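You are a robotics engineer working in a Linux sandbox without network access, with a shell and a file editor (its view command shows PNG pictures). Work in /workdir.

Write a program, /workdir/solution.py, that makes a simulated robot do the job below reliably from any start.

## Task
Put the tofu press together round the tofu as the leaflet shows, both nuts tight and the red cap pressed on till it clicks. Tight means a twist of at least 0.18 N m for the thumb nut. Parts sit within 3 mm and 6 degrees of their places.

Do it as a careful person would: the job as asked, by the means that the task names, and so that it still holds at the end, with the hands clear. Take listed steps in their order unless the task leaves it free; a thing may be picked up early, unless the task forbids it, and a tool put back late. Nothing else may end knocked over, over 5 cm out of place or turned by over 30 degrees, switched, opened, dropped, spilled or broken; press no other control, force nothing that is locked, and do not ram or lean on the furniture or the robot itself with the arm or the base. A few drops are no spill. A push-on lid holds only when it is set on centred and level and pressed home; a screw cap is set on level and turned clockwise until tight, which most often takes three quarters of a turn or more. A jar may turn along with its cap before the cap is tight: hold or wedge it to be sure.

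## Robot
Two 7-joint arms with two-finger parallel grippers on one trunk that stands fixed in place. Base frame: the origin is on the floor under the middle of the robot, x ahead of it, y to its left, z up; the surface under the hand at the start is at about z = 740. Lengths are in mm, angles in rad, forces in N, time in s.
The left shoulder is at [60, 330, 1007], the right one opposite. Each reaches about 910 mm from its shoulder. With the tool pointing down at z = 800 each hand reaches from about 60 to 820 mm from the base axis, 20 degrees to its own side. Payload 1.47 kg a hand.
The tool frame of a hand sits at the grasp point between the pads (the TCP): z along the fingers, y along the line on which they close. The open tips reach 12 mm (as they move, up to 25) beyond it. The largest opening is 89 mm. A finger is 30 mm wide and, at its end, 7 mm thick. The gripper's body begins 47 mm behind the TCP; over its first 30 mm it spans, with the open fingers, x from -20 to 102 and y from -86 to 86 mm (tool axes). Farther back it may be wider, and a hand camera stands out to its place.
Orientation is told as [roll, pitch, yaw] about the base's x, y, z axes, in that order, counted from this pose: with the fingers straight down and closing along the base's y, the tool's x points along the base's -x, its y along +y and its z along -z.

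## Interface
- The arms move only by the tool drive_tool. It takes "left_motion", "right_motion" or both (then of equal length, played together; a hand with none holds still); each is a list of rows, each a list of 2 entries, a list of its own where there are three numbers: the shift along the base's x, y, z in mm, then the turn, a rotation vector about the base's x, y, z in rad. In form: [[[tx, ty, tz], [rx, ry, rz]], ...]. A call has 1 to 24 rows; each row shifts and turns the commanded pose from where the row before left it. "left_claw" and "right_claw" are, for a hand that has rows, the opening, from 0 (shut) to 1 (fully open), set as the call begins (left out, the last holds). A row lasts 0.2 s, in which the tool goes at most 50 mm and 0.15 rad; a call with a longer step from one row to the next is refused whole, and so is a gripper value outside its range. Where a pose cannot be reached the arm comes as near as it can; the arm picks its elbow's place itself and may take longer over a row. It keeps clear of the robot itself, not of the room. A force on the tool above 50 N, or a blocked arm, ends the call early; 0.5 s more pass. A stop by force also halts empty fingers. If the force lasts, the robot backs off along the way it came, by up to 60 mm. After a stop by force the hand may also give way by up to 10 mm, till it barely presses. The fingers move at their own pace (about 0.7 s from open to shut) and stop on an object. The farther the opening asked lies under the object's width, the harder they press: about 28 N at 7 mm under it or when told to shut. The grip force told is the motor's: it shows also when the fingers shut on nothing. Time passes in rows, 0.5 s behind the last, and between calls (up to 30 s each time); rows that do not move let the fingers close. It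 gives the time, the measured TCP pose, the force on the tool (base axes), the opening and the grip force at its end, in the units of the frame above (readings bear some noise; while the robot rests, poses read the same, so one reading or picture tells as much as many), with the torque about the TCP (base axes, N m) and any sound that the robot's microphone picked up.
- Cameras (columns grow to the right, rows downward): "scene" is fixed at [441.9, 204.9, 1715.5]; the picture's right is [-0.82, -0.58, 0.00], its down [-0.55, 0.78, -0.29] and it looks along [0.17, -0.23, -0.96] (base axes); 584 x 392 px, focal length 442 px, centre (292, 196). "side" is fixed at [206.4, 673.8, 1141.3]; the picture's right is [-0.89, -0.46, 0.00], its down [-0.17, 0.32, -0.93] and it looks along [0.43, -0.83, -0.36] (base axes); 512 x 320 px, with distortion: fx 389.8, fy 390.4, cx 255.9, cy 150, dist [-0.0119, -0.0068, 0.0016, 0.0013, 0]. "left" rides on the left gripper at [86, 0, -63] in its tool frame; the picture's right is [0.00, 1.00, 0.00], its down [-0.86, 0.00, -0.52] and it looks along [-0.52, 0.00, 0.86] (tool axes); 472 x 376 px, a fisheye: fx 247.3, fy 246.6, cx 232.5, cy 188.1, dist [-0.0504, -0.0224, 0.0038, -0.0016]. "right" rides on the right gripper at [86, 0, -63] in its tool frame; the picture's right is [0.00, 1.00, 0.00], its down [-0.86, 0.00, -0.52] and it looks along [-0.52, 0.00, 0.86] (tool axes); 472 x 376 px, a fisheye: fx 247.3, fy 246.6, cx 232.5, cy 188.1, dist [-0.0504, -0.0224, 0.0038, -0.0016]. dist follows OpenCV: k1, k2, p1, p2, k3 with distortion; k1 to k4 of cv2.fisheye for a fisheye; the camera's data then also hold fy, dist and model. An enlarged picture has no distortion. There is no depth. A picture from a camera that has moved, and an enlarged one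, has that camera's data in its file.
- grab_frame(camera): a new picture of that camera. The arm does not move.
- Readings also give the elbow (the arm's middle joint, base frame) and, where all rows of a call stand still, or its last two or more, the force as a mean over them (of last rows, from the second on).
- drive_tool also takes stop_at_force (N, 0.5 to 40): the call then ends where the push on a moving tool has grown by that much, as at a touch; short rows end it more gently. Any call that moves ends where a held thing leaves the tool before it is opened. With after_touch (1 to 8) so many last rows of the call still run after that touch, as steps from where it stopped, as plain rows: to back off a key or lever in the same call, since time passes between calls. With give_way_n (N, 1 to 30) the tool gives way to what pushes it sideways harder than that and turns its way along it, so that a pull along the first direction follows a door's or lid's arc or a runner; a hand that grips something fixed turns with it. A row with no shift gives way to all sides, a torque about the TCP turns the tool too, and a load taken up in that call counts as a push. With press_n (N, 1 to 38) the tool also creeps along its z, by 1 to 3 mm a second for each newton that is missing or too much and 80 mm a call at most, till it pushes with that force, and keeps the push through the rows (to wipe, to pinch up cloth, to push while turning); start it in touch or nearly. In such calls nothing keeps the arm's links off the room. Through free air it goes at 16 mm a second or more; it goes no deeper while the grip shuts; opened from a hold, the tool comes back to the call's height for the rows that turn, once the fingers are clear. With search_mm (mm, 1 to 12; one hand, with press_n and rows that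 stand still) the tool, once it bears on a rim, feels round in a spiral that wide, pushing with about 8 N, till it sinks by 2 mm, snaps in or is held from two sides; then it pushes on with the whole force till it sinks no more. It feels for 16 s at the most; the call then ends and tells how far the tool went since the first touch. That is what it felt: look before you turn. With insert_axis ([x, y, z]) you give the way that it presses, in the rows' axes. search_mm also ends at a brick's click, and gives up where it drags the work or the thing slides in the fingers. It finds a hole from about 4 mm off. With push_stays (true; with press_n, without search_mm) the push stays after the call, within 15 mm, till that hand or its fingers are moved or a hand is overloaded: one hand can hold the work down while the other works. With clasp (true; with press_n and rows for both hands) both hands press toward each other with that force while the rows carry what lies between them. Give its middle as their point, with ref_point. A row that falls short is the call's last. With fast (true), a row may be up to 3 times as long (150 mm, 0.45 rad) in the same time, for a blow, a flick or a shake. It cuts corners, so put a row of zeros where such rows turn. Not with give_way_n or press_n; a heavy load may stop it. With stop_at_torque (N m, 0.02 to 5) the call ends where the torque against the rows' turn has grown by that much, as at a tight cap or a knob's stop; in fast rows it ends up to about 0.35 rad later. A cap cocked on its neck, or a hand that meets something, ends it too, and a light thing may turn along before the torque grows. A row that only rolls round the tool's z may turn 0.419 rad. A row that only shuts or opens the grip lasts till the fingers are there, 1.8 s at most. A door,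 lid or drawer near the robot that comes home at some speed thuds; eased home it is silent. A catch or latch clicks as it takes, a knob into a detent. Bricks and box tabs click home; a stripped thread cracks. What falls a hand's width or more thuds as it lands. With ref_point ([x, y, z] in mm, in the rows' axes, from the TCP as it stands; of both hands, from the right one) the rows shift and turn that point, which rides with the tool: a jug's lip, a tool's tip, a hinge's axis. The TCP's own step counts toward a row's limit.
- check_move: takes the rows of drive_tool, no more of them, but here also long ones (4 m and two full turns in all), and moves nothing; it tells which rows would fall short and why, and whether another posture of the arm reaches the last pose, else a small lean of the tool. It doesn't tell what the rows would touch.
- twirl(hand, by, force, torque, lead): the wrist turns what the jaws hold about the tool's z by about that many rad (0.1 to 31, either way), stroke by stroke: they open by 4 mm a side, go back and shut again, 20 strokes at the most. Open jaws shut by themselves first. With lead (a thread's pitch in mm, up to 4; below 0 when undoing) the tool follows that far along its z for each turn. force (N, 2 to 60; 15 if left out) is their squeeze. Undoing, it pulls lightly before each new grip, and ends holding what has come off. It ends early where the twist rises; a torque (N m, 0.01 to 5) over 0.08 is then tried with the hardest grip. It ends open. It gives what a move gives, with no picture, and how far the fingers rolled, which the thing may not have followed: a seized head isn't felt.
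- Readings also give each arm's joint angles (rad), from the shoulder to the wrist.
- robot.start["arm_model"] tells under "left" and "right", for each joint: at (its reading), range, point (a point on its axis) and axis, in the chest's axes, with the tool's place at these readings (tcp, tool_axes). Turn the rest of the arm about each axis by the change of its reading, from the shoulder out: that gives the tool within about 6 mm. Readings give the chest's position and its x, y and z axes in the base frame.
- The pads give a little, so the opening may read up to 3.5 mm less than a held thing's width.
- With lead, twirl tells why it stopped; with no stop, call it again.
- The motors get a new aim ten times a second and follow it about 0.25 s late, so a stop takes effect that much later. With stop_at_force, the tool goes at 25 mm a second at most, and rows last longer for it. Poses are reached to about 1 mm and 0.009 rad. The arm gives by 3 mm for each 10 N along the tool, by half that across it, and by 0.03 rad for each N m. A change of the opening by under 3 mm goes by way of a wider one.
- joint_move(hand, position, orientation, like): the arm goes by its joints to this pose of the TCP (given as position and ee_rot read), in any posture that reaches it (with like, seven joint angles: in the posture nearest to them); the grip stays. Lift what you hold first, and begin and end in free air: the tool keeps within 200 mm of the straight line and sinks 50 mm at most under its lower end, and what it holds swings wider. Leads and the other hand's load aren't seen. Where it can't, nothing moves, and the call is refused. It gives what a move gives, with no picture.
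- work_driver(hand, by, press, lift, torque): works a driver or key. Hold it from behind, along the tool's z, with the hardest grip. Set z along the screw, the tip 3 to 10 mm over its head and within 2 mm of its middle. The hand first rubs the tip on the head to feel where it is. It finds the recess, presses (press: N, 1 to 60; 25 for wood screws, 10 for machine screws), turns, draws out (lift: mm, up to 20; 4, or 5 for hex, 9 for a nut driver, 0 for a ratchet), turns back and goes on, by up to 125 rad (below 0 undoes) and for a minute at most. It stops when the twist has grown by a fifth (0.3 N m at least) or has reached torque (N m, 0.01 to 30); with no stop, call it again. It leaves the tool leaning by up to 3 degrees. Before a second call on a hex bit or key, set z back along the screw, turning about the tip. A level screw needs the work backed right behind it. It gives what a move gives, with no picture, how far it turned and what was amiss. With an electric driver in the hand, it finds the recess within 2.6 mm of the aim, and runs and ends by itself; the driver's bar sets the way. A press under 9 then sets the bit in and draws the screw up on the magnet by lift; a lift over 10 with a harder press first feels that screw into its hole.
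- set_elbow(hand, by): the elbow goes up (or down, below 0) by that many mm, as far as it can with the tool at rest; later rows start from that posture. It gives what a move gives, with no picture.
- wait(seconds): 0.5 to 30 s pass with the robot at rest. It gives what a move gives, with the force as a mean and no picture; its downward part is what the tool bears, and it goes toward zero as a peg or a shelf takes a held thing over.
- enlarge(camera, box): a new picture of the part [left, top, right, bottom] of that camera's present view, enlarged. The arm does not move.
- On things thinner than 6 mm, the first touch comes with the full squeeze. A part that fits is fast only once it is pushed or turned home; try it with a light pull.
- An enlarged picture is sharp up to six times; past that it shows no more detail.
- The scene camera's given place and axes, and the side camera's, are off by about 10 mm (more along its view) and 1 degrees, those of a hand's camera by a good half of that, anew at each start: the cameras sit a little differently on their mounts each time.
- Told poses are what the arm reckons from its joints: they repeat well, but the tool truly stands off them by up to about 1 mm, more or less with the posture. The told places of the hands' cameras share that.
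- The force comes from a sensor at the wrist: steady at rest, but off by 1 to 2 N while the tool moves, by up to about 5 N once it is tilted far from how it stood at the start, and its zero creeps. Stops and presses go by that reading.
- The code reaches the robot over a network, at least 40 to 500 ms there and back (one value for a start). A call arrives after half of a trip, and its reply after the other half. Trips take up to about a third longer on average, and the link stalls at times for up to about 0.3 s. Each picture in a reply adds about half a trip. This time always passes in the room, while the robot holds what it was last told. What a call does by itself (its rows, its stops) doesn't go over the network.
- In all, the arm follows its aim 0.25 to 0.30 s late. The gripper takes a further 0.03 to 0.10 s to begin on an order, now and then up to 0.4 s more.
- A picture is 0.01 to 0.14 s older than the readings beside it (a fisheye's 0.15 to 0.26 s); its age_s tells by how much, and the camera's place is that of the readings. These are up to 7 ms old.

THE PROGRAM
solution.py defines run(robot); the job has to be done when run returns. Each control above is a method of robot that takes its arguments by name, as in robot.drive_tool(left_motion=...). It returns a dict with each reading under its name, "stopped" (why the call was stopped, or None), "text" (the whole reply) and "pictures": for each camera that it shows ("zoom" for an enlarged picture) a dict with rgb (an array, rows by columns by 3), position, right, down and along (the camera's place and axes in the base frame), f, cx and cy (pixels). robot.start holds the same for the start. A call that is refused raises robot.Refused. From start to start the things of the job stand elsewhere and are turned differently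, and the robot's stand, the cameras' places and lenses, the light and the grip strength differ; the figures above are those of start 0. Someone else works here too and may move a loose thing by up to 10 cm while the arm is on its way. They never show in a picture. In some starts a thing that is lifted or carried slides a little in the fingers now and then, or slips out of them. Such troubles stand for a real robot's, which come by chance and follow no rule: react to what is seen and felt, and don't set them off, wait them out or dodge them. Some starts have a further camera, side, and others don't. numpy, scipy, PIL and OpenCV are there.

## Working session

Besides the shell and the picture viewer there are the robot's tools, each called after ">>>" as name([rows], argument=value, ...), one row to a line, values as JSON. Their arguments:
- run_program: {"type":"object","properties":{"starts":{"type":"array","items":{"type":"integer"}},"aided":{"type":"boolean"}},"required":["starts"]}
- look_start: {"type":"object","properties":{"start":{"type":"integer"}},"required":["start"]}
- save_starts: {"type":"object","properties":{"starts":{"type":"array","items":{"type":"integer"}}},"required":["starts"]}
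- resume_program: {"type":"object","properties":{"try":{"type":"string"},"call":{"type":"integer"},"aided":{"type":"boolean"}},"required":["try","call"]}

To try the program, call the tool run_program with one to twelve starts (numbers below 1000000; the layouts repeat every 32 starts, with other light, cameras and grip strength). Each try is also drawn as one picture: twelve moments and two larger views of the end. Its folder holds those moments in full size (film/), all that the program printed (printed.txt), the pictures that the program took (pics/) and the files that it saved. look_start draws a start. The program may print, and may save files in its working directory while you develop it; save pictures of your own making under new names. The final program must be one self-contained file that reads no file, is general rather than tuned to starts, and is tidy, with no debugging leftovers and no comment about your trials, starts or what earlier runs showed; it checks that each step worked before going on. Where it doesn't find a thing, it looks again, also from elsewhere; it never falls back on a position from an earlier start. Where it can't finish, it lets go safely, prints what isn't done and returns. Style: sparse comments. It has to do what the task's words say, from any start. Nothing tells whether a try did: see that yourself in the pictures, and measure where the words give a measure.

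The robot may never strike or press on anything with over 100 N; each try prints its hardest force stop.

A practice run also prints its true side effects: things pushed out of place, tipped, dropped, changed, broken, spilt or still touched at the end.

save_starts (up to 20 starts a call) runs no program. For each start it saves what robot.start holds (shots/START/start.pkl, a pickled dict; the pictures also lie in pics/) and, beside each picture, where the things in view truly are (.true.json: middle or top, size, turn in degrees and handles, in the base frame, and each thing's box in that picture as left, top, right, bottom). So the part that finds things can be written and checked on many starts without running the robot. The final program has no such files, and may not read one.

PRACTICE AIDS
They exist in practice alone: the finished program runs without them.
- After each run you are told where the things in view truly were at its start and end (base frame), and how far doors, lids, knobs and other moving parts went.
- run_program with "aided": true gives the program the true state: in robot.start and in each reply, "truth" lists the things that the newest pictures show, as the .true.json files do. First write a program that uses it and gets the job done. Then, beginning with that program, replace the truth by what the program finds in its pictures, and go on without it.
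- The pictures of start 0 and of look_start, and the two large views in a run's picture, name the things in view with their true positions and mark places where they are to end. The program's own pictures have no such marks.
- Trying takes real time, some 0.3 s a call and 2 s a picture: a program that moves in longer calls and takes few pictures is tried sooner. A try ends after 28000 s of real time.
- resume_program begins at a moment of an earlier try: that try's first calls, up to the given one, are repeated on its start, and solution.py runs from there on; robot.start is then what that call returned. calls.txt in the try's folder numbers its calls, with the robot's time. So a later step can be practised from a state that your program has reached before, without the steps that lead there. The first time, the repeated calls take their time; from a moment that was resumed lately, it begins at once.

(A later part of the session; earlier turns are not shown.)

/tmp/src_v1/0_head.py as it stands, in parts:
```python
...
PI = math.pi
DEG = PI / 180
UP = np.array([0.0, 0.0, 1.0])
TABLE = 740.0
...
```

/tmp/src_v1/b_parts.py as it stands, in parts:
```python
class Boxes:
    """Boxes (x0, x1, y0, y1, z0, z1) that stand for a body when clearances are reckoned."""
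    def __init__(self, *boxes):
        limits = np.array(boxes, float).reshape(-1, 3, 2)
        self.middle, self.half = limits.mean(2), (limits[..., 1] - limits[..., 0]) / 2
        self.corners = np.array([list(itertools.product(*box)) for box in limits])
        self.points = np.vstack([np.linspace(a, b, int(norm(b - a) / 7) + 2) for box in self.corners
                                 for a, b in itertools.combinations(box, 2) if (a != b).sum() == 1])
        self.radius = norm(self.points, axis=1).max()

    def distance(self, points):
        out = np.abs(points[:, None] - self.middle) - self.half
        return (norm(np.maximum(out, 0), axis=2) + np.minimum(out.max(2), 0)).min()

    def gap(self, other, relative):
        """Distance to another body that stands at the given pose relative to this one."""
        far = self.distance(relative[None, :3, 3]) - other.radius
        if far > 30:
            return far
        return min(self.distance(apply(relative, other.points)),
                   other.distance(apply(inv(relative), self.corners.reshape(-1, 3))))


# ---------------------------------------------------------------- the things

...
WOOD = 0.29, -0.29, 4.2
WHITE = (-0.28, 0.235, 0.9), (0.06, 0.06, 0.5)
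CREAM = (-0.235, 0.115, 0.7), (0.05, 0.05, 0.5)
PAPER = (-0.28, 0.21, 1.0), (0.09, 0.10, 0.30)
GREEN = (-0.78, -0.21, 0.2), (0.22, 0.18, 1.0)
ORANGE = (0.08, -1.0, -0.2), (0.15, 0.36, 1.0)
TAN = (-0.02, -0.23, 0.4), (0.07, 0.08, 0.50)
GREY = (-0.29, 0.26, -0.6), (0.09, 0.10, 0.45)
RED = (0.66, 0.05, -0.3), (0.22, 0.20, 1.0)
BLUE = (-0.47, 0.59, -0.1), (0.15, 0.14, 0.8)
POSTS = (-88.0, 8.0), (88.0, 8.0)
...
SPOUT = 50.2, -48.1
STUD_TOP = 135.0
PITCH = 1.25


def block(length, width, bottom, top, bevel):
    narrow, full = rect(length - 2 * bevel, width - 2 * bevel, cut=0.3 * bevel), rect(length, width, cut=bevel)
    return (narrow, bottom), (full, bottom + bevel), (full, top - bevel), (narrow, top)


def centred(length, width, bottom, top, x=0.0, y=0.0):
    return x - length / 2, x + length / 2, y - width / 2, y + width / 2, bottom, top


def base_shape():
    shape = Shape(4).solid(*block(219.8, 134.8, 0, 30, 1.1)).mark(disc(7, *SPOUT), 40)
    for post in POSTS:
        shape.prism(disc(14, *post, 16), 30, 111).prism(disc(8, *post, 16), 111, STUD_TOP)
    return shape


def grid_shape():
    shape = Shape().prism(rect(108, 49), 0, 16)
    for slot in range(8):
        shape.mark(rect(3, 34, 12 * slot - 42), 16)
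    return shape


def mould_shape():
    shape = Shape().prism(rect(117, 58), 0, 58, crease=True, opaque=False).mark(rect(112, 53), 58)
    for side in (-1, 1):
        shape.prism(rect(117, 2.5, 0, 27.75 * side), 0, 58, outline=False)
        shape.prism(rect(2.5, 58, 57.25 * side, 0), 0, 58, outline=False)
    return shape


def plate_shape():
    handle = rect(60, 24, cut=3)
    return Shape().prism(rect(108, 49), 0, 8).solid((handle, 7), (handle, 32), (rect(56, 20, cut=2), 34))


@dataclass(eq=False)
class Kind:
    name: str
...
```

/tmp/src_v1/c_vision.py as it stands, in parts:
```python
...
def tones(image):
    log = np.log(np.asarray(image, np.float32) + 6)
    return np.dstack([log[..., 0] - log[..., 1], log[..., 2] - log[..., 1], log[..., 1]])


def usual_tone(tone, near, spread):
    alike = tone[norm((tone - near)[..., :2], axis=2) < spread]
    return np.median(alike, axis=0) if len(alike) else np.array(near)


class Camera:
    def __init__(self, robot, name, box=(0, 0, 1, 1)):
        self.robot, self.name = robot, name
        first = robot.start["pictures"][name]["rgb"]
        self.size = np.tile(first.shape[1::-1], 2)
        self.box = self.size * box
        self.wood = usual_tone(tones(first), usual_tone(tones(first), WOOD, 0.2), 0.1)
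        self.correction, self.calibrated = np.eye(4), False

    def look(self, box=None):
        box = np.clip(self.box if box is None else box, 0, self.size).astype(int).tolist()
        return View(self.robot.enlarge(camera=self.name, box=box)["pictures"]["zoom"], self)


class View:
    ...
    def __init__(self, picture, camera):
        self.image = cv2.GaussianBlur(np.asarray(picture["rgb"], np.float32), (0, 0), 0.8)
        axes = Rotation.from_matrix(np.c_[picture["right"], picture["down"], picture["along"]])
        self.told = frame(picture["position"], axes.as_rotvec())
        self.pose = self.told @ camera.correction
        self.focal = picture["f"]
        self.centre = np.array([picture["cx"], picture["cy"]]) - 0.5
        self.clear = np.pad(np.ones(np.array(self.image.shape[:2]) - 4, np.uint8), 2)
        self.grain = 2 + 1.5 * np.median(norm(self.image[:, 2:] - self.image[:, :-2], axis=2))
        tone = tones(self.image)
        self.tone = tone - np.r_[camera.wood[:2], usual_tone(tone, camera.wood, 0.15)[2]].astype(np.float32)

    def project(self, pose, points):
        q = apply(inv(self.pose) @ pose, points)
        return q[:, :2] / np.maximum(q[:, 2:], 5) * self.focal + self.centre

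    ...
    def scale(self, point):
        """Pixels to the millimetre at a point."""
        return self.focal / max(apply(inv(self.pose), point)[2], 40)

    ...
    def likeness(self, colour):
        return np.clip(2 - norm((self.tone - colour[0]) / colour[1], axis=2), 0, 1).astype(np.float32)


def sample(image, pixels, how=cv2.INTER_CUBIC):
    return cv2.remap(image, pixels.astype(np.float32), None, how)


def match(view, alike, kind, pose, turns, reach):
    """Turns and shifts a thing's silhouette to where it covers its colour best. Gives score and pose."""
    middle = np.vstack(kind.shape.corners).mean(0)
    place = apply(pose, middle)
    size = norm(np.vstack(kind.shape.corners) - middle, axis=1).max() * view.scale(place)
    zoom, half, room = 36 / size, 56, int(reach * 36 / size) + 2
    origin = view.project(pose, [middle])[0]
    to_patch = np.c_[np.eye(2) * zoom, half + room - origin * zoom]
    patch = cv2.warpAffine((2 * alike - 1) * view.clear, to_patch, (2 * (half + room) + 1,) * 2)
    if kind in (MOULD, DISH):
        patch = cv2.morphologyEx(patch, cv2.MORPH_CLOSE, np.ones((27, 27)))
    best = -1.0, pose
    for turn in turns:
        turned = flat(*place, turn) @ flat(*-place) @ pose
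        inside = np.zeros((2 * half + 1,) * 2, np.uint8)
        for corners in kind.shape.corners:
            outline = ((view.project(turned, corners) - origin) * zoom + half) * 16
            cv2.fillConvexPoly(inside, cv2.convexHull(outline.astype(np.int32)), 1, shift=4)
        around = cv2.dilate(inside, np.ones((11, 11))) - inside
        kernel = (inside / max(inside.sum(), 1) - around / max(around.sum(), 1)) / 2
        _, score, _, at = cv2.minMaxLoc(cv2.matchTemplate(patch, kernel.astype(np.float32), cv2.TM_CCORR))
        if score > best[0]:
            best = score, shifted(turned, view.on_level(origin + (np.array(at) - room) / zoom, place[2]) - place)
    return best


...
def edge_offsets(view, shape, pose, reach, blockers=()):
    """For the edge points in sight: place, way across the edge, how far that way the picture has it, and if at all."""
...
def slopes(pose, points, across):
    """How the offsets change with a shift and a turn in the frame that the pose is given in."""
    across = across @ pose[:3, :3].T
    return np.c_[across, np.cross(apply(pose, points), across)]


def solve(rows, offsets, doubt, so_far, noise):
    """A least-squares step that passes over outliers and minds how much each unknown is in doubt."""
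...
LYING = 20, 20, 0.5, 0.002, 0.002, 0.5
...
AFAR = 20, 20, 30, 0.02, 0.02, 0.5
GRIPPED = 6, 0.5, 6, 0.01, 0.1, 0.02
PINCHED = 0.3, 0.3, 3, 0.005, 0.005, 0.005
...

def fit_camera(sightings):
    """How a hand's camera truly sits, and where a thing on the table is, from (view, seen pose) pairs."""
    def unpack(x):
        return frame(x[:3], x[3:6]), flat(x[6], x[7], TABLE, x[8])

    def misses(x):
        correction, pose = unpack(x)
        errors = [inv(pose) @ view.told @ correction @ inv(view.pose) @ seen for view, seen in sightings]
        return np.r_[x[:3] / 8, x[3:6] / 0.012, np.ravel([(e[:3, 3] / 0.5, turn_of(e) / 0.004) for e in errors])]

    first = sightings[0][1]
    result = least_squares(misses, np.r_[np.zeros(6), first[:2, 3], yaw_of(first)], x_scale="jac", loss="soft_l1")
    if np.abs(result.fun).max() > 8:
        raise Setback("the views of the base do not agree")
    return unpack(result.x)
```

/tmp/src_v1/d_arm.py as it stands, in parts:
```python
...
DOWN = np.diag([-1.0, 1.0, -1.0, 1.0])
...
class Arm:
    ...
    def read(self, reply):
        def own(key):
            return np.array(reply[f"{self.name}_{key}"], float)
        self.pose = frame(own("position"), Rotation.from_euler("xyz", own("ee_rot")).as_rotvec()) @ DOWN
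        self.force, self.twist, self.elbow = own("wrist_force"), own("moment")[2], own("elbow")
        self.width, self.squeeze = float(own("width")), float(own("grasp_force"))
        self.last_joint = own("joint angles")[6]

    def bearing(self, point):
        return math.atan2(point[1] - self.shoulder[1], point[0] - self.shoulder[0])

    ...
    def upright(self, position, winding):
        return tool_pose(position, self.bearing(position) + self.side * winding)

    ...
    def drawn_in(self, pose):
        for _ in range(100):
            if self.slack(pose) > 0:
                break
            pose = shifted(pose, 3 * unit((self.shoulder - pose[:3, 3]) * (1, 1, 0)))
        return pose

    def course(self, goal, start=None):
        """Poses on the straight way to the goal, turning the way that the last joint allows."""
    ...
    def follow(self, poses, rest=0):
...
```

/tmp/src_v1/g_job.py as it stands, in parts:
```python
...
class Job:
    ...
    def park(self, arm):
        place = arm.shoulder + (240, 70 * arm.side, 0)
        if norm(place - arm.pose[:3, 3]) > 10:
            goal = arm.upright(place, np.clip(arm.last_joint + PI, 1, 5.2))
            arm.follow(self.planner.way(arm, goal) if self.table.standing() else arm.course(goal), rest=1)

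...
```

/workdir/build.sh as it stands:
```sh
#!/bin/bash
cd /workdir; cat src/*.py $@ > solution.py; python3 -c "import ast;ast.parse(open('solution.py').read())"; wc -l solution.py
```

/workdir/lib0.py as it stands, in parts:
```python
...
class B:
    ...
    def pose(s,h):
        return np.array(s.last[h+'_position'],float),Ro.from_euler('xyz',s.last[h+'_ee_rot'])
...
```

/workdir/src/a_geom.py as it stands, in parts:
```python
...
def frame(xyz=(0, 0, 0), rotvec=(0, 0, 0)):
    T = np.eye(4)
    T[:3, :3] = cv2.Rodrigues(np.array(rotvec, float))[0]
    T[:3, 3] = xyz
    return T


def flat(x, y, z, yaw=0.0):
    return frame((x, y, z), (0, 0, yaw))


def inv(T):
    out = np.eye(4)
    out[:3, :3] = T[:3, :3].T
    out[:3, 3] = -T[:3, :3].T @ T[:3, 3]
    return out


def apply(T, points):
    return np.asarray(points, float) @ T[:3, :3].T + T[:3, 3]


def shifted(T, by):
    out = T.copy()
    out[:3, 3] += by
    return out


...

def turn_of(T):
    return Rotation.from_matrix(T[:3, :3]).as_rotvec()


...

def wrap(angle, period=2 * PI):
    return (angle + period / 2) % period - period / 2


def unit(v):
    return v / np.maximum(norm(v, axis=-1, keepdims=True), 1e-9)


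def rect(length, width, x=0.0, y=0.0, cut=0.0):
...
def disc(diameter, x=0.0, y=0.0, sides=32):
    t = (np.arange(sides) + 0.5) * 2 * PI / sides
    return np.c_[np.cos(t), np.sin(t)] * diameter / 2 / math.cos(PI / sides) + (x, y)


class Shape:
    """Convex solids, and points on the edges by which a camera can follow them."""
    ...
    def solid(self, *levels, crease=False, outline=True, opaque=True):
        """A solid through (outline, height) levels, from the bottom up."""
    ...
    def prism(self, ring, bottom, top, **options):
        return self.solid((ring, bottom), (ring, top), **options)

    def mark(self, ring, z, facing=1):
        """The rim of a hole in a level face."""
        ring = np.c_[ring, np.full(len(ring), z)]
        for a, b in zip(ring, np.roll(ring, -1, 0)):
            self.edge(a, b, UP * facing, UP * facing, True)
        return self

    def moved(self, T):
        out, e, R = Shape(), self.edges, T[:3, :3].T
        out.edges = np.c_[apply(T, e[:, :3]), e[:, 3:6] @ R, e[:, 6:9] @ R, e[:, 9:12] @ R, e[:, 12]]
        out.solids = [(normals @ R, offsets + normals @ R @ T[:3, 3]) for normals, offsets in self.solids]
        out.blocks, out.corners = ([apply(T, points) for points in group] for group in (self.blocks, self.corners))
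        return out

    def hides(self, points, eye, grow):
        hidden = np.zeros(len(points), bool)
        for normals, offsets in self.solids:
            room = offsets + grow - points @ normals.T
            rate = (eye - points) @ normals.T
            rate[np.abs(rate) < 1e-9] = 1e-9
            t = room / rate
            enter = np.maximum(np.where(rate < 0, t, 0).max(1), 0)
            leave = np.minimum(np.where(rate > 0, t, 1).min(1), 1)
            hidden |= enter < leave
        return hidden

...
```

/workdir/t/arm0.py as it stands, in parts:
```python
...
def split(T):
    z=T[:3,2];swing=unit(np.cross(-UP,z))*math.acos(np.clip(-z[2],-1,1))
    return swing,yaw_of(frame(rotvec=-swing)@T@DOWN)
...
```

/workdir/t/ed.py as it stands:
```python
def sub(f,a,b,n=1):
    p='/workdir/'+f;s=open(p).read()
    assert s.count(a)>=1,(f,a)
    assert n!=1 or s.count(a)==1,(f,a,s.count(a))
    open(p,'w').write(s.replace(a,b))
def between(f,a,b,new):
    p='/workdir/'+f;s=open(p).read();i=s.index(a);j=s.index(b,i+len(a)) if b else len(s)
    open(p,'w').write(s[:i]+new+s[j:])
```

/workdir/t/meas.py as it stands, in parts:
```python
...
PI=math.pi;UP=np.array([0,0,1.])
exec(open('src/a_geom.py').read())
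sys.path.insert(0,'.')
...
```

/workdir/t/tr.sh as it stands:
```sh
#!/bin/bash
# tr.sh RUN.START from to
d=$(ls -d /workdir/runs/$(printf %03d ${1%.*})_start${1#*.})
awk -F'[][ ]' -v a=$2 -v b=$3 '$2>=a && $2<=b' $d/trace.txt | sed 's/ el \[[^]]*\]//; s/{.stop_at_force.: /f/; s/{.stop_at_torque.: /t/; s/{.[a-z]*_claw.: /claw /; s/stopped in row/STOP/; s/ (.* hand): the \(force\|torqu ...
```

```bash
cd /workdir; t/tr.sh 15.5 89 98; cat > t/e2.py <<'E'

def run(robot):
    np.set_printoptions(precision=2, suppress=True, linewidth=170)
    J = Job(robot)
    def tell(a, tag, r=None):
        r = r or robot.wait(seconds=0.5); a.read(r)
        print(f"{r['time_s']:.0f}", a.name, tag, a.pose[:3, 3], np.array(r[a.name + '_joint angles']), a.elbow, [l[:200] for l in r['text'].split('\n') if l and not l.startswith(('left_', 'right_', 'chest', 'time_s')) and 'joints allow' not in l])
    def straighten(a):
        j = robot.wait(seconds=0.5)[a.name + '_joint angles']
        like = [-a.side * a.bearing(a.pose[:3, 3]) if SIGN else a.bearing(a.pose[:3, 3]), j[1], 0, j[3], 0, j[5], j[6]]
        try:
            tell(a, 'straight', robot.joint_move(hand=a.name, position=a.pose[:3, 3].tolist(), orientation=Rotation.from_matrix((a.pose @ DOWN)[:3, :3]).as_euler('xyz').tolist(), like=[float(x) for x in like]))
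        except robot.Refused as e: print('refused', e)
    print({k: np.round(robot.start['arm_model']['left'][k], 2).tolist() for k in ('point', 'axis')})
    for a in J.arms:
        tell(a, 'start'); J.park(a); tell(a, 'park')
    for a in J.arms:
        straighten(a)
        for p in ((650, 100, 940), (700, -100, 940), (400, -100, 900), (750, 400, 850)):
            a.follow(a.course(a.drawn_in(a.upright(np.array(p) * (1, a.side, 1.), 3))), 2); tell(a, 'out')
        J.park(a); tell(a, 'park'); straighten(a)
SIGN = 1
E
./build.sh t/e2.py
```

```text
[89 153s]   . l 1 [0. 0. 0.] claw 43.4} [602.9, 371.8, 776.4] F [-0.2, -0.5, 1.0] M 0.0 w 44.8 2.8 j7 -2.26 
[90 154s]   . l 3 [ 0.  0. 25.]  [602.2, 371.3, 800.5] F [-1.3, -0.9, -1.1] M 0.02 w 44.8 2.7 j7 -2.248 
[90 154s] -- insert left real 237
[91 159s]   . l 20 [  80.  -396.3   38.7]  [682.8, -23.9, 839.1] F [-0.4, -0.4, -0.9] M 0.01 w 44.8 2.7 j7 -1.054 
[92 159s]    moved firm tofu block [684. -24. 821.] 104.0 0
[92 159s]    fit tofu 0.99 [682.9 -24.1 802.9] 104.7 [ 0.  -0.3] d [ 0.2 -0.6  0.1] err [-1.1 -0.2 -0.1] 0.7 tilt 0
[92 159s]    fit base 0.81 [674.9 -27.  740.1] -75.3 [0.1 0. ] d [ 0.6 -0.3  0.2] err [-1.   0.   0.6] 0.7 tilt 0
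[93 161s]   . l 3 [ -0.3  -0.6 -16.8]  [682.8, -24.4, 822.7] F [-0.5, -0.3, -1.0] M 0.01 w 44.8 2.6 j7 -1.059 
[94 162s]   . l 2 [-0.2 -0.1 -2.2]  [682.7, -24.7, 820.8] F [-0.4, -0.4, -0.7] M 0.01 w 44.8 2.7 j7 -1.07 
[95 164s]   . l 6 [ 0.   0.  -7.5] f3} [683.0, -25.1, 816.5] F [-0.5, -0.3, 1.2] M 0.02 w 44.8 3.0 j7 -1.07 STOP 6
[96 165s]   . l 1 [0. 0. 0.] claw 56.8} [682.5, -24.5, 816.5] F [-0.5, -0.3, 0.7] M 0.02 w 56.4 0.0 j7 -1.072 
[97 167s]   . l 5 [ 0.  0. 65.]  [682.5, -25.0, 881.9] F [-0.6, -0.4, 1.0] M 0.02 w 56.4 0.1 j7 -1.025 
[97 167s] -- verify left tofu real 257
[98 167s]    moved firm tofu block [684. -25. 798.] 104.0 0
[98 167s]    fit base 0.90 [674.5 -26.5 739.9] -75.3 [ 0.1 -0. ] d [-0.4  0.5 -0.2] err [-1.4  0.5  0.4] 0.7 tilt 0
[98 167s]    fit tofu 0.99 [682.7 -24.9 780. ] -75.1 [ 0.1 -0. ] d [ 0.4 -0.5  0. ] err [-1.2  0.1 -0. ] 0.9 tilt 0
1319 solution.py
```

>>> run_program(starts=[2,4], aided=true)

```text
start 2: the program ran to its end; ended at 65 s after 34 calls; force stops 0; side effects: none; picture: runs/017_start2/film.png
truly, at the start (base frame, mm): press base middle [685.0, 96.0, 807.0], turned -90.0 degrees; drain grid middle [507.0, 45.0, 748.0], turned -90.0 degrees; firm tofu block middle [733.0, 458.0, 758.0], turned 158.0 degrees; tofu mould middle [706.0, -197.0, 769.0], turned -97.0 degrees; press plate middle [720.0, -319.0, 757.0], turned -180.0 degrees; cross bar middle [803.0, 109.0, 748.0], turned -99.0 degrees; thumb nut middle [416.0, 297.0, 749.0], turned 107.0 degrees; thumb nut middle [707.0, -80.0, 749.0], turned 140.0 degrees; spout cap middle [373.0, -111.0, 750.0], turned -90.0 degrees
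truly, at the end (base frame, mm): press base middle [685.0, 96.0, 807.0], turned -90.0 degrees; drain grid middle [507.0, 45.0, 748.0], turned -90.0 degrees; firm tofu block middle [733.0, 458.0, 758.0], turned 158.0 degrees; tofu mould middle [706.0, -197.0, 769.0], turned -97.0 degrees; press plate middle [720.0, -319.0, 757.0], turned -180.0 degrees; cross bar middle [803.0, 109.0, 748.0], turned -99.0 degrees; thumb nut middle [416.0, 297.0, 749.0], turned 107.0 degrees; thumb nut middle [707.0, -80.0, 749.0], turned 140.0 degrees; spout cap middle [373.0, -111.0, 750.0], turned -90.0 degrees
{'point': [[60.0, 330.0, 0.0], [60.0, 330.0, 0.0], [46.0, 501.2, 237.4], [86.9, 475.6, 258.2], [357.2, 263.2, 329.8], [357.2, 263.2, 329.8], [412.2, 210.7, 232.9]], 'axis': [[0.0, 0.0, -1.0], [1.0, 0.08, 0.0], [0.05, -0.58, -0.81], [0.63, 0.65, -0.43], [-0.72, 0.69, -0.0], [0.69, 0.72, 0.0], [-0.0, 0.0, 1.0]]}
1 left start [ 412.4  210.9 1090.1] [ 1.49 -0.63 -0.83  2.02 -0.45  1.57 -2.38] [  87.1  476.1 1265.1] []
5 left park [ 300.4  399.2 1006.9] [ 0.69 -1.09 -0.63  2.54 -0.55  1.59 -1.51] [-105.   506.1 1181. ] []
6 right start [ 454.   -92.  1009.7] [ 0.45 -0.06  0.1   1.98  0.01  1.22 -2.6 ] [  89.9 -310.  1301.9] []
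10 right park [ 299.9 -400.2 1006.7] [-0.05 -0.83 -0.17  2.58 -0.13  1.38 -2.  ] [-120.8 -330.  1244.1] []
13 left straight [ 300.5  399.2 1007.1] [-0.04 -0.83 -0.18  2.58 -0.13  1.38 -2.  ] [-121.2  331.9 1243. ] []
18 left out [650.1  99.9 939.1] [ 0.23  0.61  0.21  1.29 -0.12  1.26 -0.07] [ 261.7  272.  1218. ] []
22 left out [632.6 -54.8 941.1] [ 0.5   0.94  0.24  0.72 -0.2   1.5  -0.07] [ 289.   191.1 1137.9] []
25 left out [400.3 -99.9 899.3] [ 0.53  0.34  0.41  1.83 -0.16  0.99 -0.04] [ 174.   239.  1267.1] []
31 left out [749.9 400.4 850.7] [-0.09  0.95 -0.02  0.95  0.01  1.24 -0.15] [ 328.2  355.9 1135.1] []
36 left park [ 300.   400.  1007.3] [-0.2  -0.81 -0.06  2.58 -0.05  1.37 -0.1 ] [-114.1  298.8 1246.1] []
38 left straight [ 300.1  400.  1007.2] [-0.26 -0.81 -0.02  2.58 -0.02  1.37 -0.13] [-111.  286. 1247.] []
40 right straight [ 299.7 -400.  1006.7] [-0.2  -0.81 -0.06  2.59 -0.04  1.37 -2.09] [-114. -297. 1246.] []
46 right out [ 649.7 -100.6  939.1] [ 0.12  0.62  0.37  1.29 -0.23  1.27 -0.02] [ 266.9 -286.  1216.1] []
49 right out [632.5  54.5 940.2] [ 0.44  0.94  0.38  0.76 -0.3   1.48 -0.04] [ 292.  -200.  1140.8] []
52 right out [400.6 100.4 900.5] [ 0.36  0.39  0.61  1.81 -0.26  1.02  0.03] [ 190.2 -247.9 1262. ] []
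58 right out [ 749.5 -400.1  850.2] [-0.18  0.95  0.17  0.95 -0.14  1.25 -0.08] [ 326. -371. 1134.] []
63 right park [ 300.2 -399.8 1006.5] [-0.38 -0.81  0.07  2.58  0.05  1.37 -0.14] [-102.8 -260.9 1245.9] []
65 right straight [ 300.  -400.  1006.4] [-0.3  -0.81  0.01  2.59  0.01  1.37 -0.09] [-109.  -277.1 1246. ] []

start 4: the program ran to its end; ended at 72 s after 34 calls; force stops 0; side effects: none; picture: runs/017_start4/film.png
truly, at the start (base frame, mm): press base middle [709.0, -22.0, 807.0], turned -11.0 degrees; drain grid middle [383.0, 212.0, 748.0], turned -138.0 degrees; firm tofu block middle [659.0, 255.0, 762.0], turned -89.0 degrees; tofu mould middle [386.0, -160.0, 769.0], turned -173.0 degrees; press plate middle [669.0, -324.0, 757.0], turned 114.0 degrees; cross bar middle [476.0, 15.0, 748.0], turned -146.0 degrees; thumb nut middle [761.0, 174.0, 749.0], turned 176.0 degrees; thumb nut middle [803.0, -206.0, 749.0], turned 101.0 degrees; spout cap middle [569.0, -306.0, 750.0], turned 116.0 degrees
truly, at the end (base frame, mm): press base middle [709.0, -22.0, 807.0], turned -11.0 degrees; drain grid middle [383.0, 212.0, 748.0], turned -138.0 degrees; firm tofu block middle [659.0, 255.0, 762.0], turned -89.0 degrees; tofu mould middle [386.0, -160.0, 769.0], turned -173.0 degrees; press plate middle [669.0, -324.0, 757.0], turned 114.0 degrees; cross bar middle [476.0, 15.0, 748.0], turned -146.0 degrees; thumb nut middle [761.0, 174.0, 749.0], turned 176.0 degrees; thumb nut middle [803.0, -206.0, 749.0], turned 101.0 degrees; spout cap middle [569.0, -306.0, 750.0], turned 116.0 degrees
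{'point': [[60.0, 330.0, 0.0], [60.0, 330.0, 0.0], [-4.5, 448.7, 260.0], [34.2, 421.0, 282.2], [304.3, 201.2, 327.4], [304.3, 201.2, 327.4], [361.2, 151.0, 230.4]], 'axis': [[0.0, 0.0, -1.0], [0.88, 0.48, 0.0], [0.22, -0.4, -0.89], [0.64, 0.75, -0.18], [-0.75, 0.66, 0.09], [0.66, 0.75, 0.0], [0.0, -0.0, 1.0]]}
1 left start [ 361.3  151.  1087.6] [ 1.07 -0.48 -0.41  2.11 -0.18  1.48 -2.42] [  34.1  420.9 1289.1] []
6 left park [ 299.8  400.  1006.8] [ 0.41 -0.95 -0.48  2.57 -0.38  1.47 -1.71] [-123.2  436.  1216. ] []
7 right start [ 424.9 -183.7 1077. ] [ 1.44 -0.48 -0.83  2.01 -0.35  1.48 -2.44] [  85.  -439.2 1283.1] []
12 right park [ 299.8 -399.5 1006.8] [ 0.63 -1.05 -0.6   2.55 -0.51  1.56 -1.55] [-111.1 -489.9 1190.1] []
14 left straight [ 300.2  400.1 1006.6] [-0.07 -0.82 -0.16  2.58 -0.12  1.38 -2.01] [-119.8  325.9 1244. ] []
20 left out [649.3 101.1 939.3] [ 0.21  0.6   0.24  1.3  -0.14  1.25 -0.06] [ 261.2  274.9 1219.8] []
24 left out [633.4 -55.2 940.3] [ 0.49  0.95  0.27  0.71 -0.22  1.5  -0.07] [ 290.   191.9 1136.1] []
28 left out [ 400.  -100.4  899.7] [ 0.51  0.35  0.44  1.82 -0.17  1.   -0.02] [ 175.9  239.1 1265.9] []
34 left out [749.4 400.3 849. ] [-0.1   0.95  0.    0.95 -0.01  1.24 -0.15] [ 328.1  358.  1134.1] []
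40 left park [ 300.1  399.8 1006.9] [-0.23 -0.82 -0.04  2.59 -0.03  1.37 -0.11] [-114.1  291.  1246. ] []
42 left straight [ 300.1  399.7 1007. ] [-0.26 -0.82 -0.02  2.59 -0.01  1.37 -0.13] [-112.   285.1 1246.2] []
45 right straight [ 300.  -399.5 1006.6] [-0.06 -0.83 -0.16  2.58 -0.12  1.38 -2.  ] [-121.1 -327.9 1242.8] []
50 right out [ 649.4 -100.1  939.3] [ 0.22  0.6   0.23  1.29 -0.14  1.26 -0.06] [ 260.8 -273.  1218.9] []
54 right out [633.7  54.9 940.4] [ 0.49  0.95  0.26  0.72 -0.21  1.49 -0.07] [ 289.8 -192.  1137. ] []
58 right out [399.7  99.7 899.1] [ 0.52  0.35  0.43  1.82 -0.17  1.   -0.02] [ 175.  -238.9 1266.1] []
65 right out [ 750.2 -400.6  850.5] [-0.1   0.95 -0.    0.95  0.    1.24 -0.15] [ 326.8 -357.  1135.2] []
70 right park [ 299.6 -400.8 1007.6] [-0.22 -0.82 -0.04  2.58 -0.04  1.37 -0.11] [-113.9 -293.  1245.9] []
72 right straight [ 299.6 -400.7 1007.7] [-0.25 -0.81 -0.02  2.58 -0.02  1.37 -0.13] [-112.  -287.  1246.2] []
```

```bash
cd /workdir; git init -q . 2>/dev/null; printf 'runs\nshots\npics\nstart0\n*.png\n*.pkl\n__pycache__\n' > .gitignore; git add -A >/dev/null 2>&1; git -c user.name=x -c user.email=x@x commit -qm v1 2>&1 | tail -1
cat > /tmp/p1.py <<'E'
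exec(open('/workdir/t/ed.py').read())
between('src/a_geom.py','    def moved(self, T):','    def hides(','')
sub('src/a_geom.py','def turn_of(T):','''def turned(T, rotvec, about):
    return frame(about, rotvec) @ shifted(T, np.negative(about))


def turn_of(T):''')
sub('src/a_geom.py','def wrap(angle','''def tilt_of(T):
    return math.acos(np.clip(T[2, 2], -1, 1))


def wrap(angle''')
s=open('/workdir/src/b_parts.py').read()
i=s.index('# ---------------------------------------------------------------- the things')
open('/workdir/src/a_geom.py','a').write(s[:i].rstrip()+'\n')
open('/workdir/src/b_parts.py','w').write('\n\n'+s[i:])
sub('src/a_geom.py','''        self.radius = norm(self.points, axis=1).max()
''','''        self.centre = (self.points.min(0) + self.points.max(0)) / 2
        self.radius = norm(self.points - self.centre, axis=1).max()

    def lowest(self, pose):
        return apply(pose, self.corners)[..., 2].min()
''')
sub('src/a_geom.py','far = self.distance(relative[None, :3, 3]) - other.radius','far = self.distance(apply(relative, [other.centre])) - other.radius')
sub('src/a_geom.py','        if far > 30:','        if far > 60:')
between('src/b_parts.py','@dataclass(eq=False)\nclass Kind:',None,'''def drilled(shape, diameter, top, *places):
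    for x in places:
        shape.mark(disc(diameter, x), top).mark(disc(diameter, x), 0, -1)
    return shape


@dataclass(frozen=True)
class Stance:
    """A way in which a part can lie. Turns are rotation vectors in degrees."""
    grip: float                 # height of the finger tips over its foot
    turn: tuple = (0, 0, 0)     # from upright
    tip: tuple = None           # turned so and let go, it comes to lie nearer to upright


@dataclass(eq=False)
class Kind:
    name: str
    colour: tuple
    shape: Shape
    body: Boxes
    stances: tuple = (Stance(0),)
    period: float = PI
    two_faced: bool = False     # it is the same upside down
    squeeze: float = 7.0        # how far under its width the fingers are told to shut
    slide: float = 0.0          # how far from its middle they may take it
    lean: float = 0.0

    def stance(self, pose):
        """The stance nearest to a pose, and the look-alike of that pose that goes with it."""
        rolls = np.arange(0, 6.28, self.period)
        twins = [turned(flat(0, 0, 0, roll), (over, 0, 0), self.body.centre)
                 for over in (0, PI)[:1 + self.two_faced] for roll in rolls]
        return min(((stance, pose @ twin) for stance in self.stances for twin in twins),
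                   key=lambda item: round(tilt_of(item[1] @ frame(rotvec=-np.radians(item[0].turn))), 4))

    def resting(self, pose):
        """The pose shifted so that the thing's middle is over the origin and its foot at height 0."""
        return shifted(pose, -np.r_[apply(pose, self.body.centre)[:2], self.body.lowest(pose)])


OVER, SIDEWAYS, ENDWAYS = (180, 0, 0), (90, 0, 0), (0, 90, 0)

BASE = Kind("base", WHITE, base_shape(),
            Boxes(centred(220, 135, 0, 30), centred(10, 10, 30, 40, *SPOUT),
                  *(centred(13, 13, 30, 111, *post) for post in POSTS),
                  *(centred(8, 8, 111, STUD_TOP, *post) for post in POSTS)), period=2 * PI)
GRID = Kind("grid", GREEN, grid_shape(), Boxes(centred(108, 49, 0, 16)),
            (Stance(7.5), Stance(37, SIDEWAYS, (45, 0, 0)), Stance(85, ENDWAYS, (0, 70, 0))), two_faced=True, slide=36)
TOFU = Kind("tofu", CREAM, Shape().solid(*block(104, 45, 0, 36, 2)), Boxes(centred(104, 45, 0, 36)),
            (Stance(10), Stance(29, SIDEWAYS, (55, 0, 0)), Stance(70, ENDWAYS, (0, 70, 0))),
            two_faced=True, squeeze=1.6, slide=8)
MOULD = Kind("mould", ORANGE, mould_shape(), Boxes(centred(117, 58, 0, 58)),
             (Stance(33), Stance(48, SIDEWAYS, (56, 0, 0)), Stance(85, ENDWAYS, (0, 70, 0))),
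             two_faced=True, squeeze=6, slide=32)
PLATE = Kind("plate", GREEN, plate_shape(), Boxes(centred(108, 49, 0, 8), centred(60, 24, 8, 34)),
             (Stance(16), Stance(39, SIDEWAYS, (-45, 0, 0)), Stance(25, OVER, (38, 0, 0))), slide=20)
BAR = Kind("bar", TAN, drilled(Shape().prism(rect(205.8, 25.6), 0, 16), 9.4, 16, -88, 88),
           Boxes(centred(206, 26, 0, 16)), (Stance(3), Stance(17, SIDEWAYS, (45, 0, 0))), two_faced=True, slide=48)
NUT = Kind("nut", GREY, drilled(Shape(1).prism(disc(NUT_WIDTH, sides=8), 6, 18)
                                .prism(disc(18, sides=16), 0, 6, outline=False), 8.5, 18, 0),
           Boxes(centred(NUT_WIDTH, NUT_WIDTH, 0, 18)),
           (Stance(6), Stance(3, ENDWAYS, (0, -75, 0)), Stance(2, OVER, (0, 80, 0))), period=PI / 4, slide=9)
CAP = Kind("cap", RED, Shape(1).solid((disc(20), 0), (disc(20), 18), (disc(16), 20)).mark(disc(12), 0, -1),
           Boxes(centred(20, 20, 0, 20)),
           (Stance(5), Stance(2, ENDWAYS, (0, -70, 0)), Stance(2, OVER, (0, 70, 0))), period=PI / 32, slide=10)
DISH = Kind("dish", BLUE, Shape(4).prism(rect(150, 95, cut=11), 0, 10), Boxes(centred(150, 95, 0, 10)))
LEAFLET = Kind("leaflet", PAPER, Shape(10).prism(rect(297, 420, 148.5), -3, 0),
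               Boxes((0, 297, -210, 210, -60, 0)), period=2 * PI, lean=-62 * DEG)
''')
sub('src/b_parts.py','PITCH = 1.25\n','PITCH = 1.25\nNUT_WIDTH = 31.4\n')
sub('src/b_parts.py','shape.mark(rect(3, 34, 12 * slot - 42), 16)','shape.mark(rect(3, 34, 12 * slot - 42), 16).mark(rect(3, 34, 12 * slot - 42), 0, -1)')
E
python3 /tmp/p1.py
cat > /tmp/p2.py <<'E'
exec(open('/workdir/t/ed.py').read())
F='src/c_vision.py'
between(F,'class Camera:','        self.focal = picture["f"]','''def told_pose(picture):
    axes = Rotation.from_matrix(np.c_[picture["right"], picture["down"], picture["along"]])
    return frame(picture["position"], axes.as_rotvec())


class Camera:
    def __init__(self, robot, name, box=(0, 0, 1, 1)):
        self.robot, self.name = robot, name
        first = robot.start["pictures"][name]
        self.focal, self.centre = first["f"], np.array([first["cx"], first["cy"]])
        self.size = np.array(first["rgb"].shape[1::-1])
        self.box = np.tile(self.size, 2) * box
        tone = tones(first["rgb"])
        self.wood = usual_tone(tone, usual_tone(tone, WOOD, 0.2), 0.1)
        self.mount, self.correction, self.calibrated = told_pose(first), np.eye(4), False

    def square(self, middle, half):
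        half = np.clip(half, 32, self.size.min() / 2)
        middle = np.clip(middle, half, self.size - half)
        return np.r_[middle - half, middle + half]

    def fisheye_box(self, place, radius):
        ray = apply(inv(self.mount @ self.correction), place)
        return self.square(self.centre + self.focal * math.acos(unit(ray)[2]) * unit(ray[:2]),
                           self.focal * math.atan2(radius, norm(ray)))

    def look(self, box=None):
        box = (self.box if box is None else box).astype(int).tolist()
        return View(self.robot.enlarge(camera=self.name, box=box)["pictures"]["zoom"], self)


class View:
    """A picture without distortion, and the pose of the camera that took it."""

    def __init__(self, picture, camera):
        self.image = cv2.GaussianBlur(np.asarray(picture["rgb"], np.float32), (0, 0), 0.8)
        self.mount = camera.mount
        self.pose = self.mount @ camera.correction @ inv(self.mount) @ told_pose(picture)
''')
sub(F,'''        turned = flat(*place, turn) @ flat(*-place) @ pose
''','''        trial = turned(pose, turn * UP, place)
''')
sub(F,'view.project(turned, corners)','view.project(trial, corners)')
sub(F,'shifted(turned, view.on_level','shifted(trial, view.on_level')
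between(F,'GRIPPED = ','def fit_camera','''FALLEN = 5, 5, 5, 0.2, 0.2, 0.2
GRIPPED = 6, 0.5, 6, 0.01, 0.1, 0.02
PINCHED = 0.3, 0.3, 3, 0.005, 0.005, 0.005


def refine(views, shape, pose, doubt, pivot, blockers):
    """Gives for each edge point in sight whether it agrees with its picture, and the pose."""
    moved = np.zeros(6)
    for span in np.geomspace(5, 1, 8):
        points, across, offsets, seen = map(np.concatenate, zip(*(edge_offsets(view, shape, pose, span, blockers)
                                                                  for view in views)))
        if seen.sum() < 25:
            return np.zeros(len(seen) + 1, bool), pose
        step = solve(slopes(inv(pivot) @ pose, points, across)[seen], offsets[seen], doubt, moved, 0.4 * span)
        pose = pivot @ frame(step[:3], step[3:]) @ inv(pivot) @ pose
        moved += step
    return seen & (np.abs(offsets) < 0.3 * len(views) ** 0.5 + 0.5 / views[0].scale(pose[:3, 3])), pose


def fit(views, shape, guesses, doubt=LYING, pivot=None, blockers=()):
    """Lays a shape's edges on those in the pictures. Gives the share of them that agree, and the pose."""
    nudges = [n for n, d in zip(np.diag([7, 7, 7, 0.1, 0.1, 0.1]), doubt) if d > 0.7 * n.max()]
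    best = 0.0, guesses[0]
    for nudge in [np.zeros(6), *nudges, *(-n for n in nudges)]:
        for guess in guesses:
            about = frame(guess[:3, 3]) if pivot is None else pivot
            start = about @ frame(nudge[:3], nudge[3:]) @ inv(about) @ guess
            agree, pose = refine(views, shape, start, doubt, about, blockers)
            if agree.mean() > best[0] + 0.02:
                best = agree.mean(), pose
        if best[0] > 0.93:
            break
    return best


''')
sub(F,'inv(pose) @ view.told @ correction @ inv(view.pose) @ seen','inv(pose) @ view.mount @ correction @ inv(view.mount) @ seen')
open('/workdir/'+F,'a').write('''

def colour_votes(view, kind):
    """For each pixel: 1 if it has the thing's colour, -1 if it has not, 0 if it is left out of account."""
    return (2 * view.likeness(kind.colour) - 1) * view.clear


def gather(views, kind, near):
    """The middle of the lump of a thing's colour on which several views agree, or None."""
    step, radius = 6, kind.body.radius
    points = np.mgrid[-180:181:step, -180:181:step, 6:160:step].transpose(1, 2, 3, 0) + (*near[:2], TABLE)
    votes = sum(sample(colour_votes(view, kind), view.project(np.eye(4), points.reshape(-1, 3))
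                       .reshape(len(points), -1, 2), cv2.INTER_LINEAR) for view in views)
    filled = np.clip(votes.reshape(points.shape[:3]) - 1, 0, None)
    inner, outer = (ndimage.gaussian_filter(filled, k * radius / step, mode="constant") for k in (0.5, 1.2))
    middle = points.reshape(-1, 3)[(inner - 1.5 * outer).argmax()]
    lump = filled * (norm(points - middle, axis=3) < 1.4 * radius)
    return np.tensordot(lump, points, 3) / lump.sum() if lump.sum() > radius else None


def tumbles(views, kind, middle, blockers):
    """Poses in any attitude in which a thing's silhouette covers its colour: (score, pose), the best first."""
    side, centre, radius = 80, kind.body.centre, kind.body.radius
    patches = []
    for view in views:
        pitch = 3 * radius * view.scale(middle) / side
        corner = view.project(np.eye(4), [middle])[0] - pitch * side / 2
        pixels = corner + pitch * np.dstack(np.meshgrid(range(side), range(side)))
        votes = sample(cv2.GaussianBlur(colour_votes(view, kind), (0, 0), pitch / 3), pixels, cv2.INTER_LINEAR)
        rays = np.c_[pixels.reshape(-1, 2) - view.centre, np.full(side * side, view.focal)]
        for other, at in blockers:
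            into = inv(at) @ view.pose
            hidden = other.hides(apply(into, rays / view.scale(middle)), into[:3, 3], 0).reshape(side, side)
            votes[hidden & (votes < 0)] *= 0.3
        patches.append((view, corner, pitch, votes))
    total = sum(votes.clip(0).sum() for *_, votes in patches) + 1

    def rated(pose):
        score = 0
        for view, corner, pitch, votes in patches:
            inside = np.zeros((side, side), np.uint8)
            for corners in kind.shape.blocks:
                outline = (view.project(pose, corners) - corner) * 16 / pitch
                cv2.fillConvexPoly(inside, cv2.convexHull(outline.astype(np.int32)), 1, shift=4)
            score += (votes * inside).sum()
        return score / total, pose

    def best(items, count):
        return sorted(items, key=lambda item: -item[0])[:count]

    chance = np.random.default_rng(0)
    found = [rated(turned(frame(middle - centre), turn, middle)) for turn in Rotation.random(400, 0).as_rotvec()]
    for count, spreads in ((40, np.geomspace(0.25, 0.08, 40)), (10, np.geomspace(0.12, 0.015, 120))):
        found = best(found, count)
        for spread, k in itertools.product(spreads, range(count)):
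            shift, turn = chance.normal(0, spread, (2, 3)) * (chance.random((2, 3)) < 0.5)
            found[k], = best([found[k], rated(found[k][1] @ turned(frame(shift * radius / 2), 2 * turn, centre))], 1)
    return best(found, 10)
''')
E
python3 /tmp/p2.py; python3 -c "import scipy,cv2,numpy,sys;print(scipy.__version__,cv2.__version__,numpy.__version__,sys.version)"
```

```text
bash: line 94: git: command not found
1.16.1 4.12.0 2.3.5 3.13.15 (main, Aug  5 2026, 12:25:43) [GCC 15.3.0]
```

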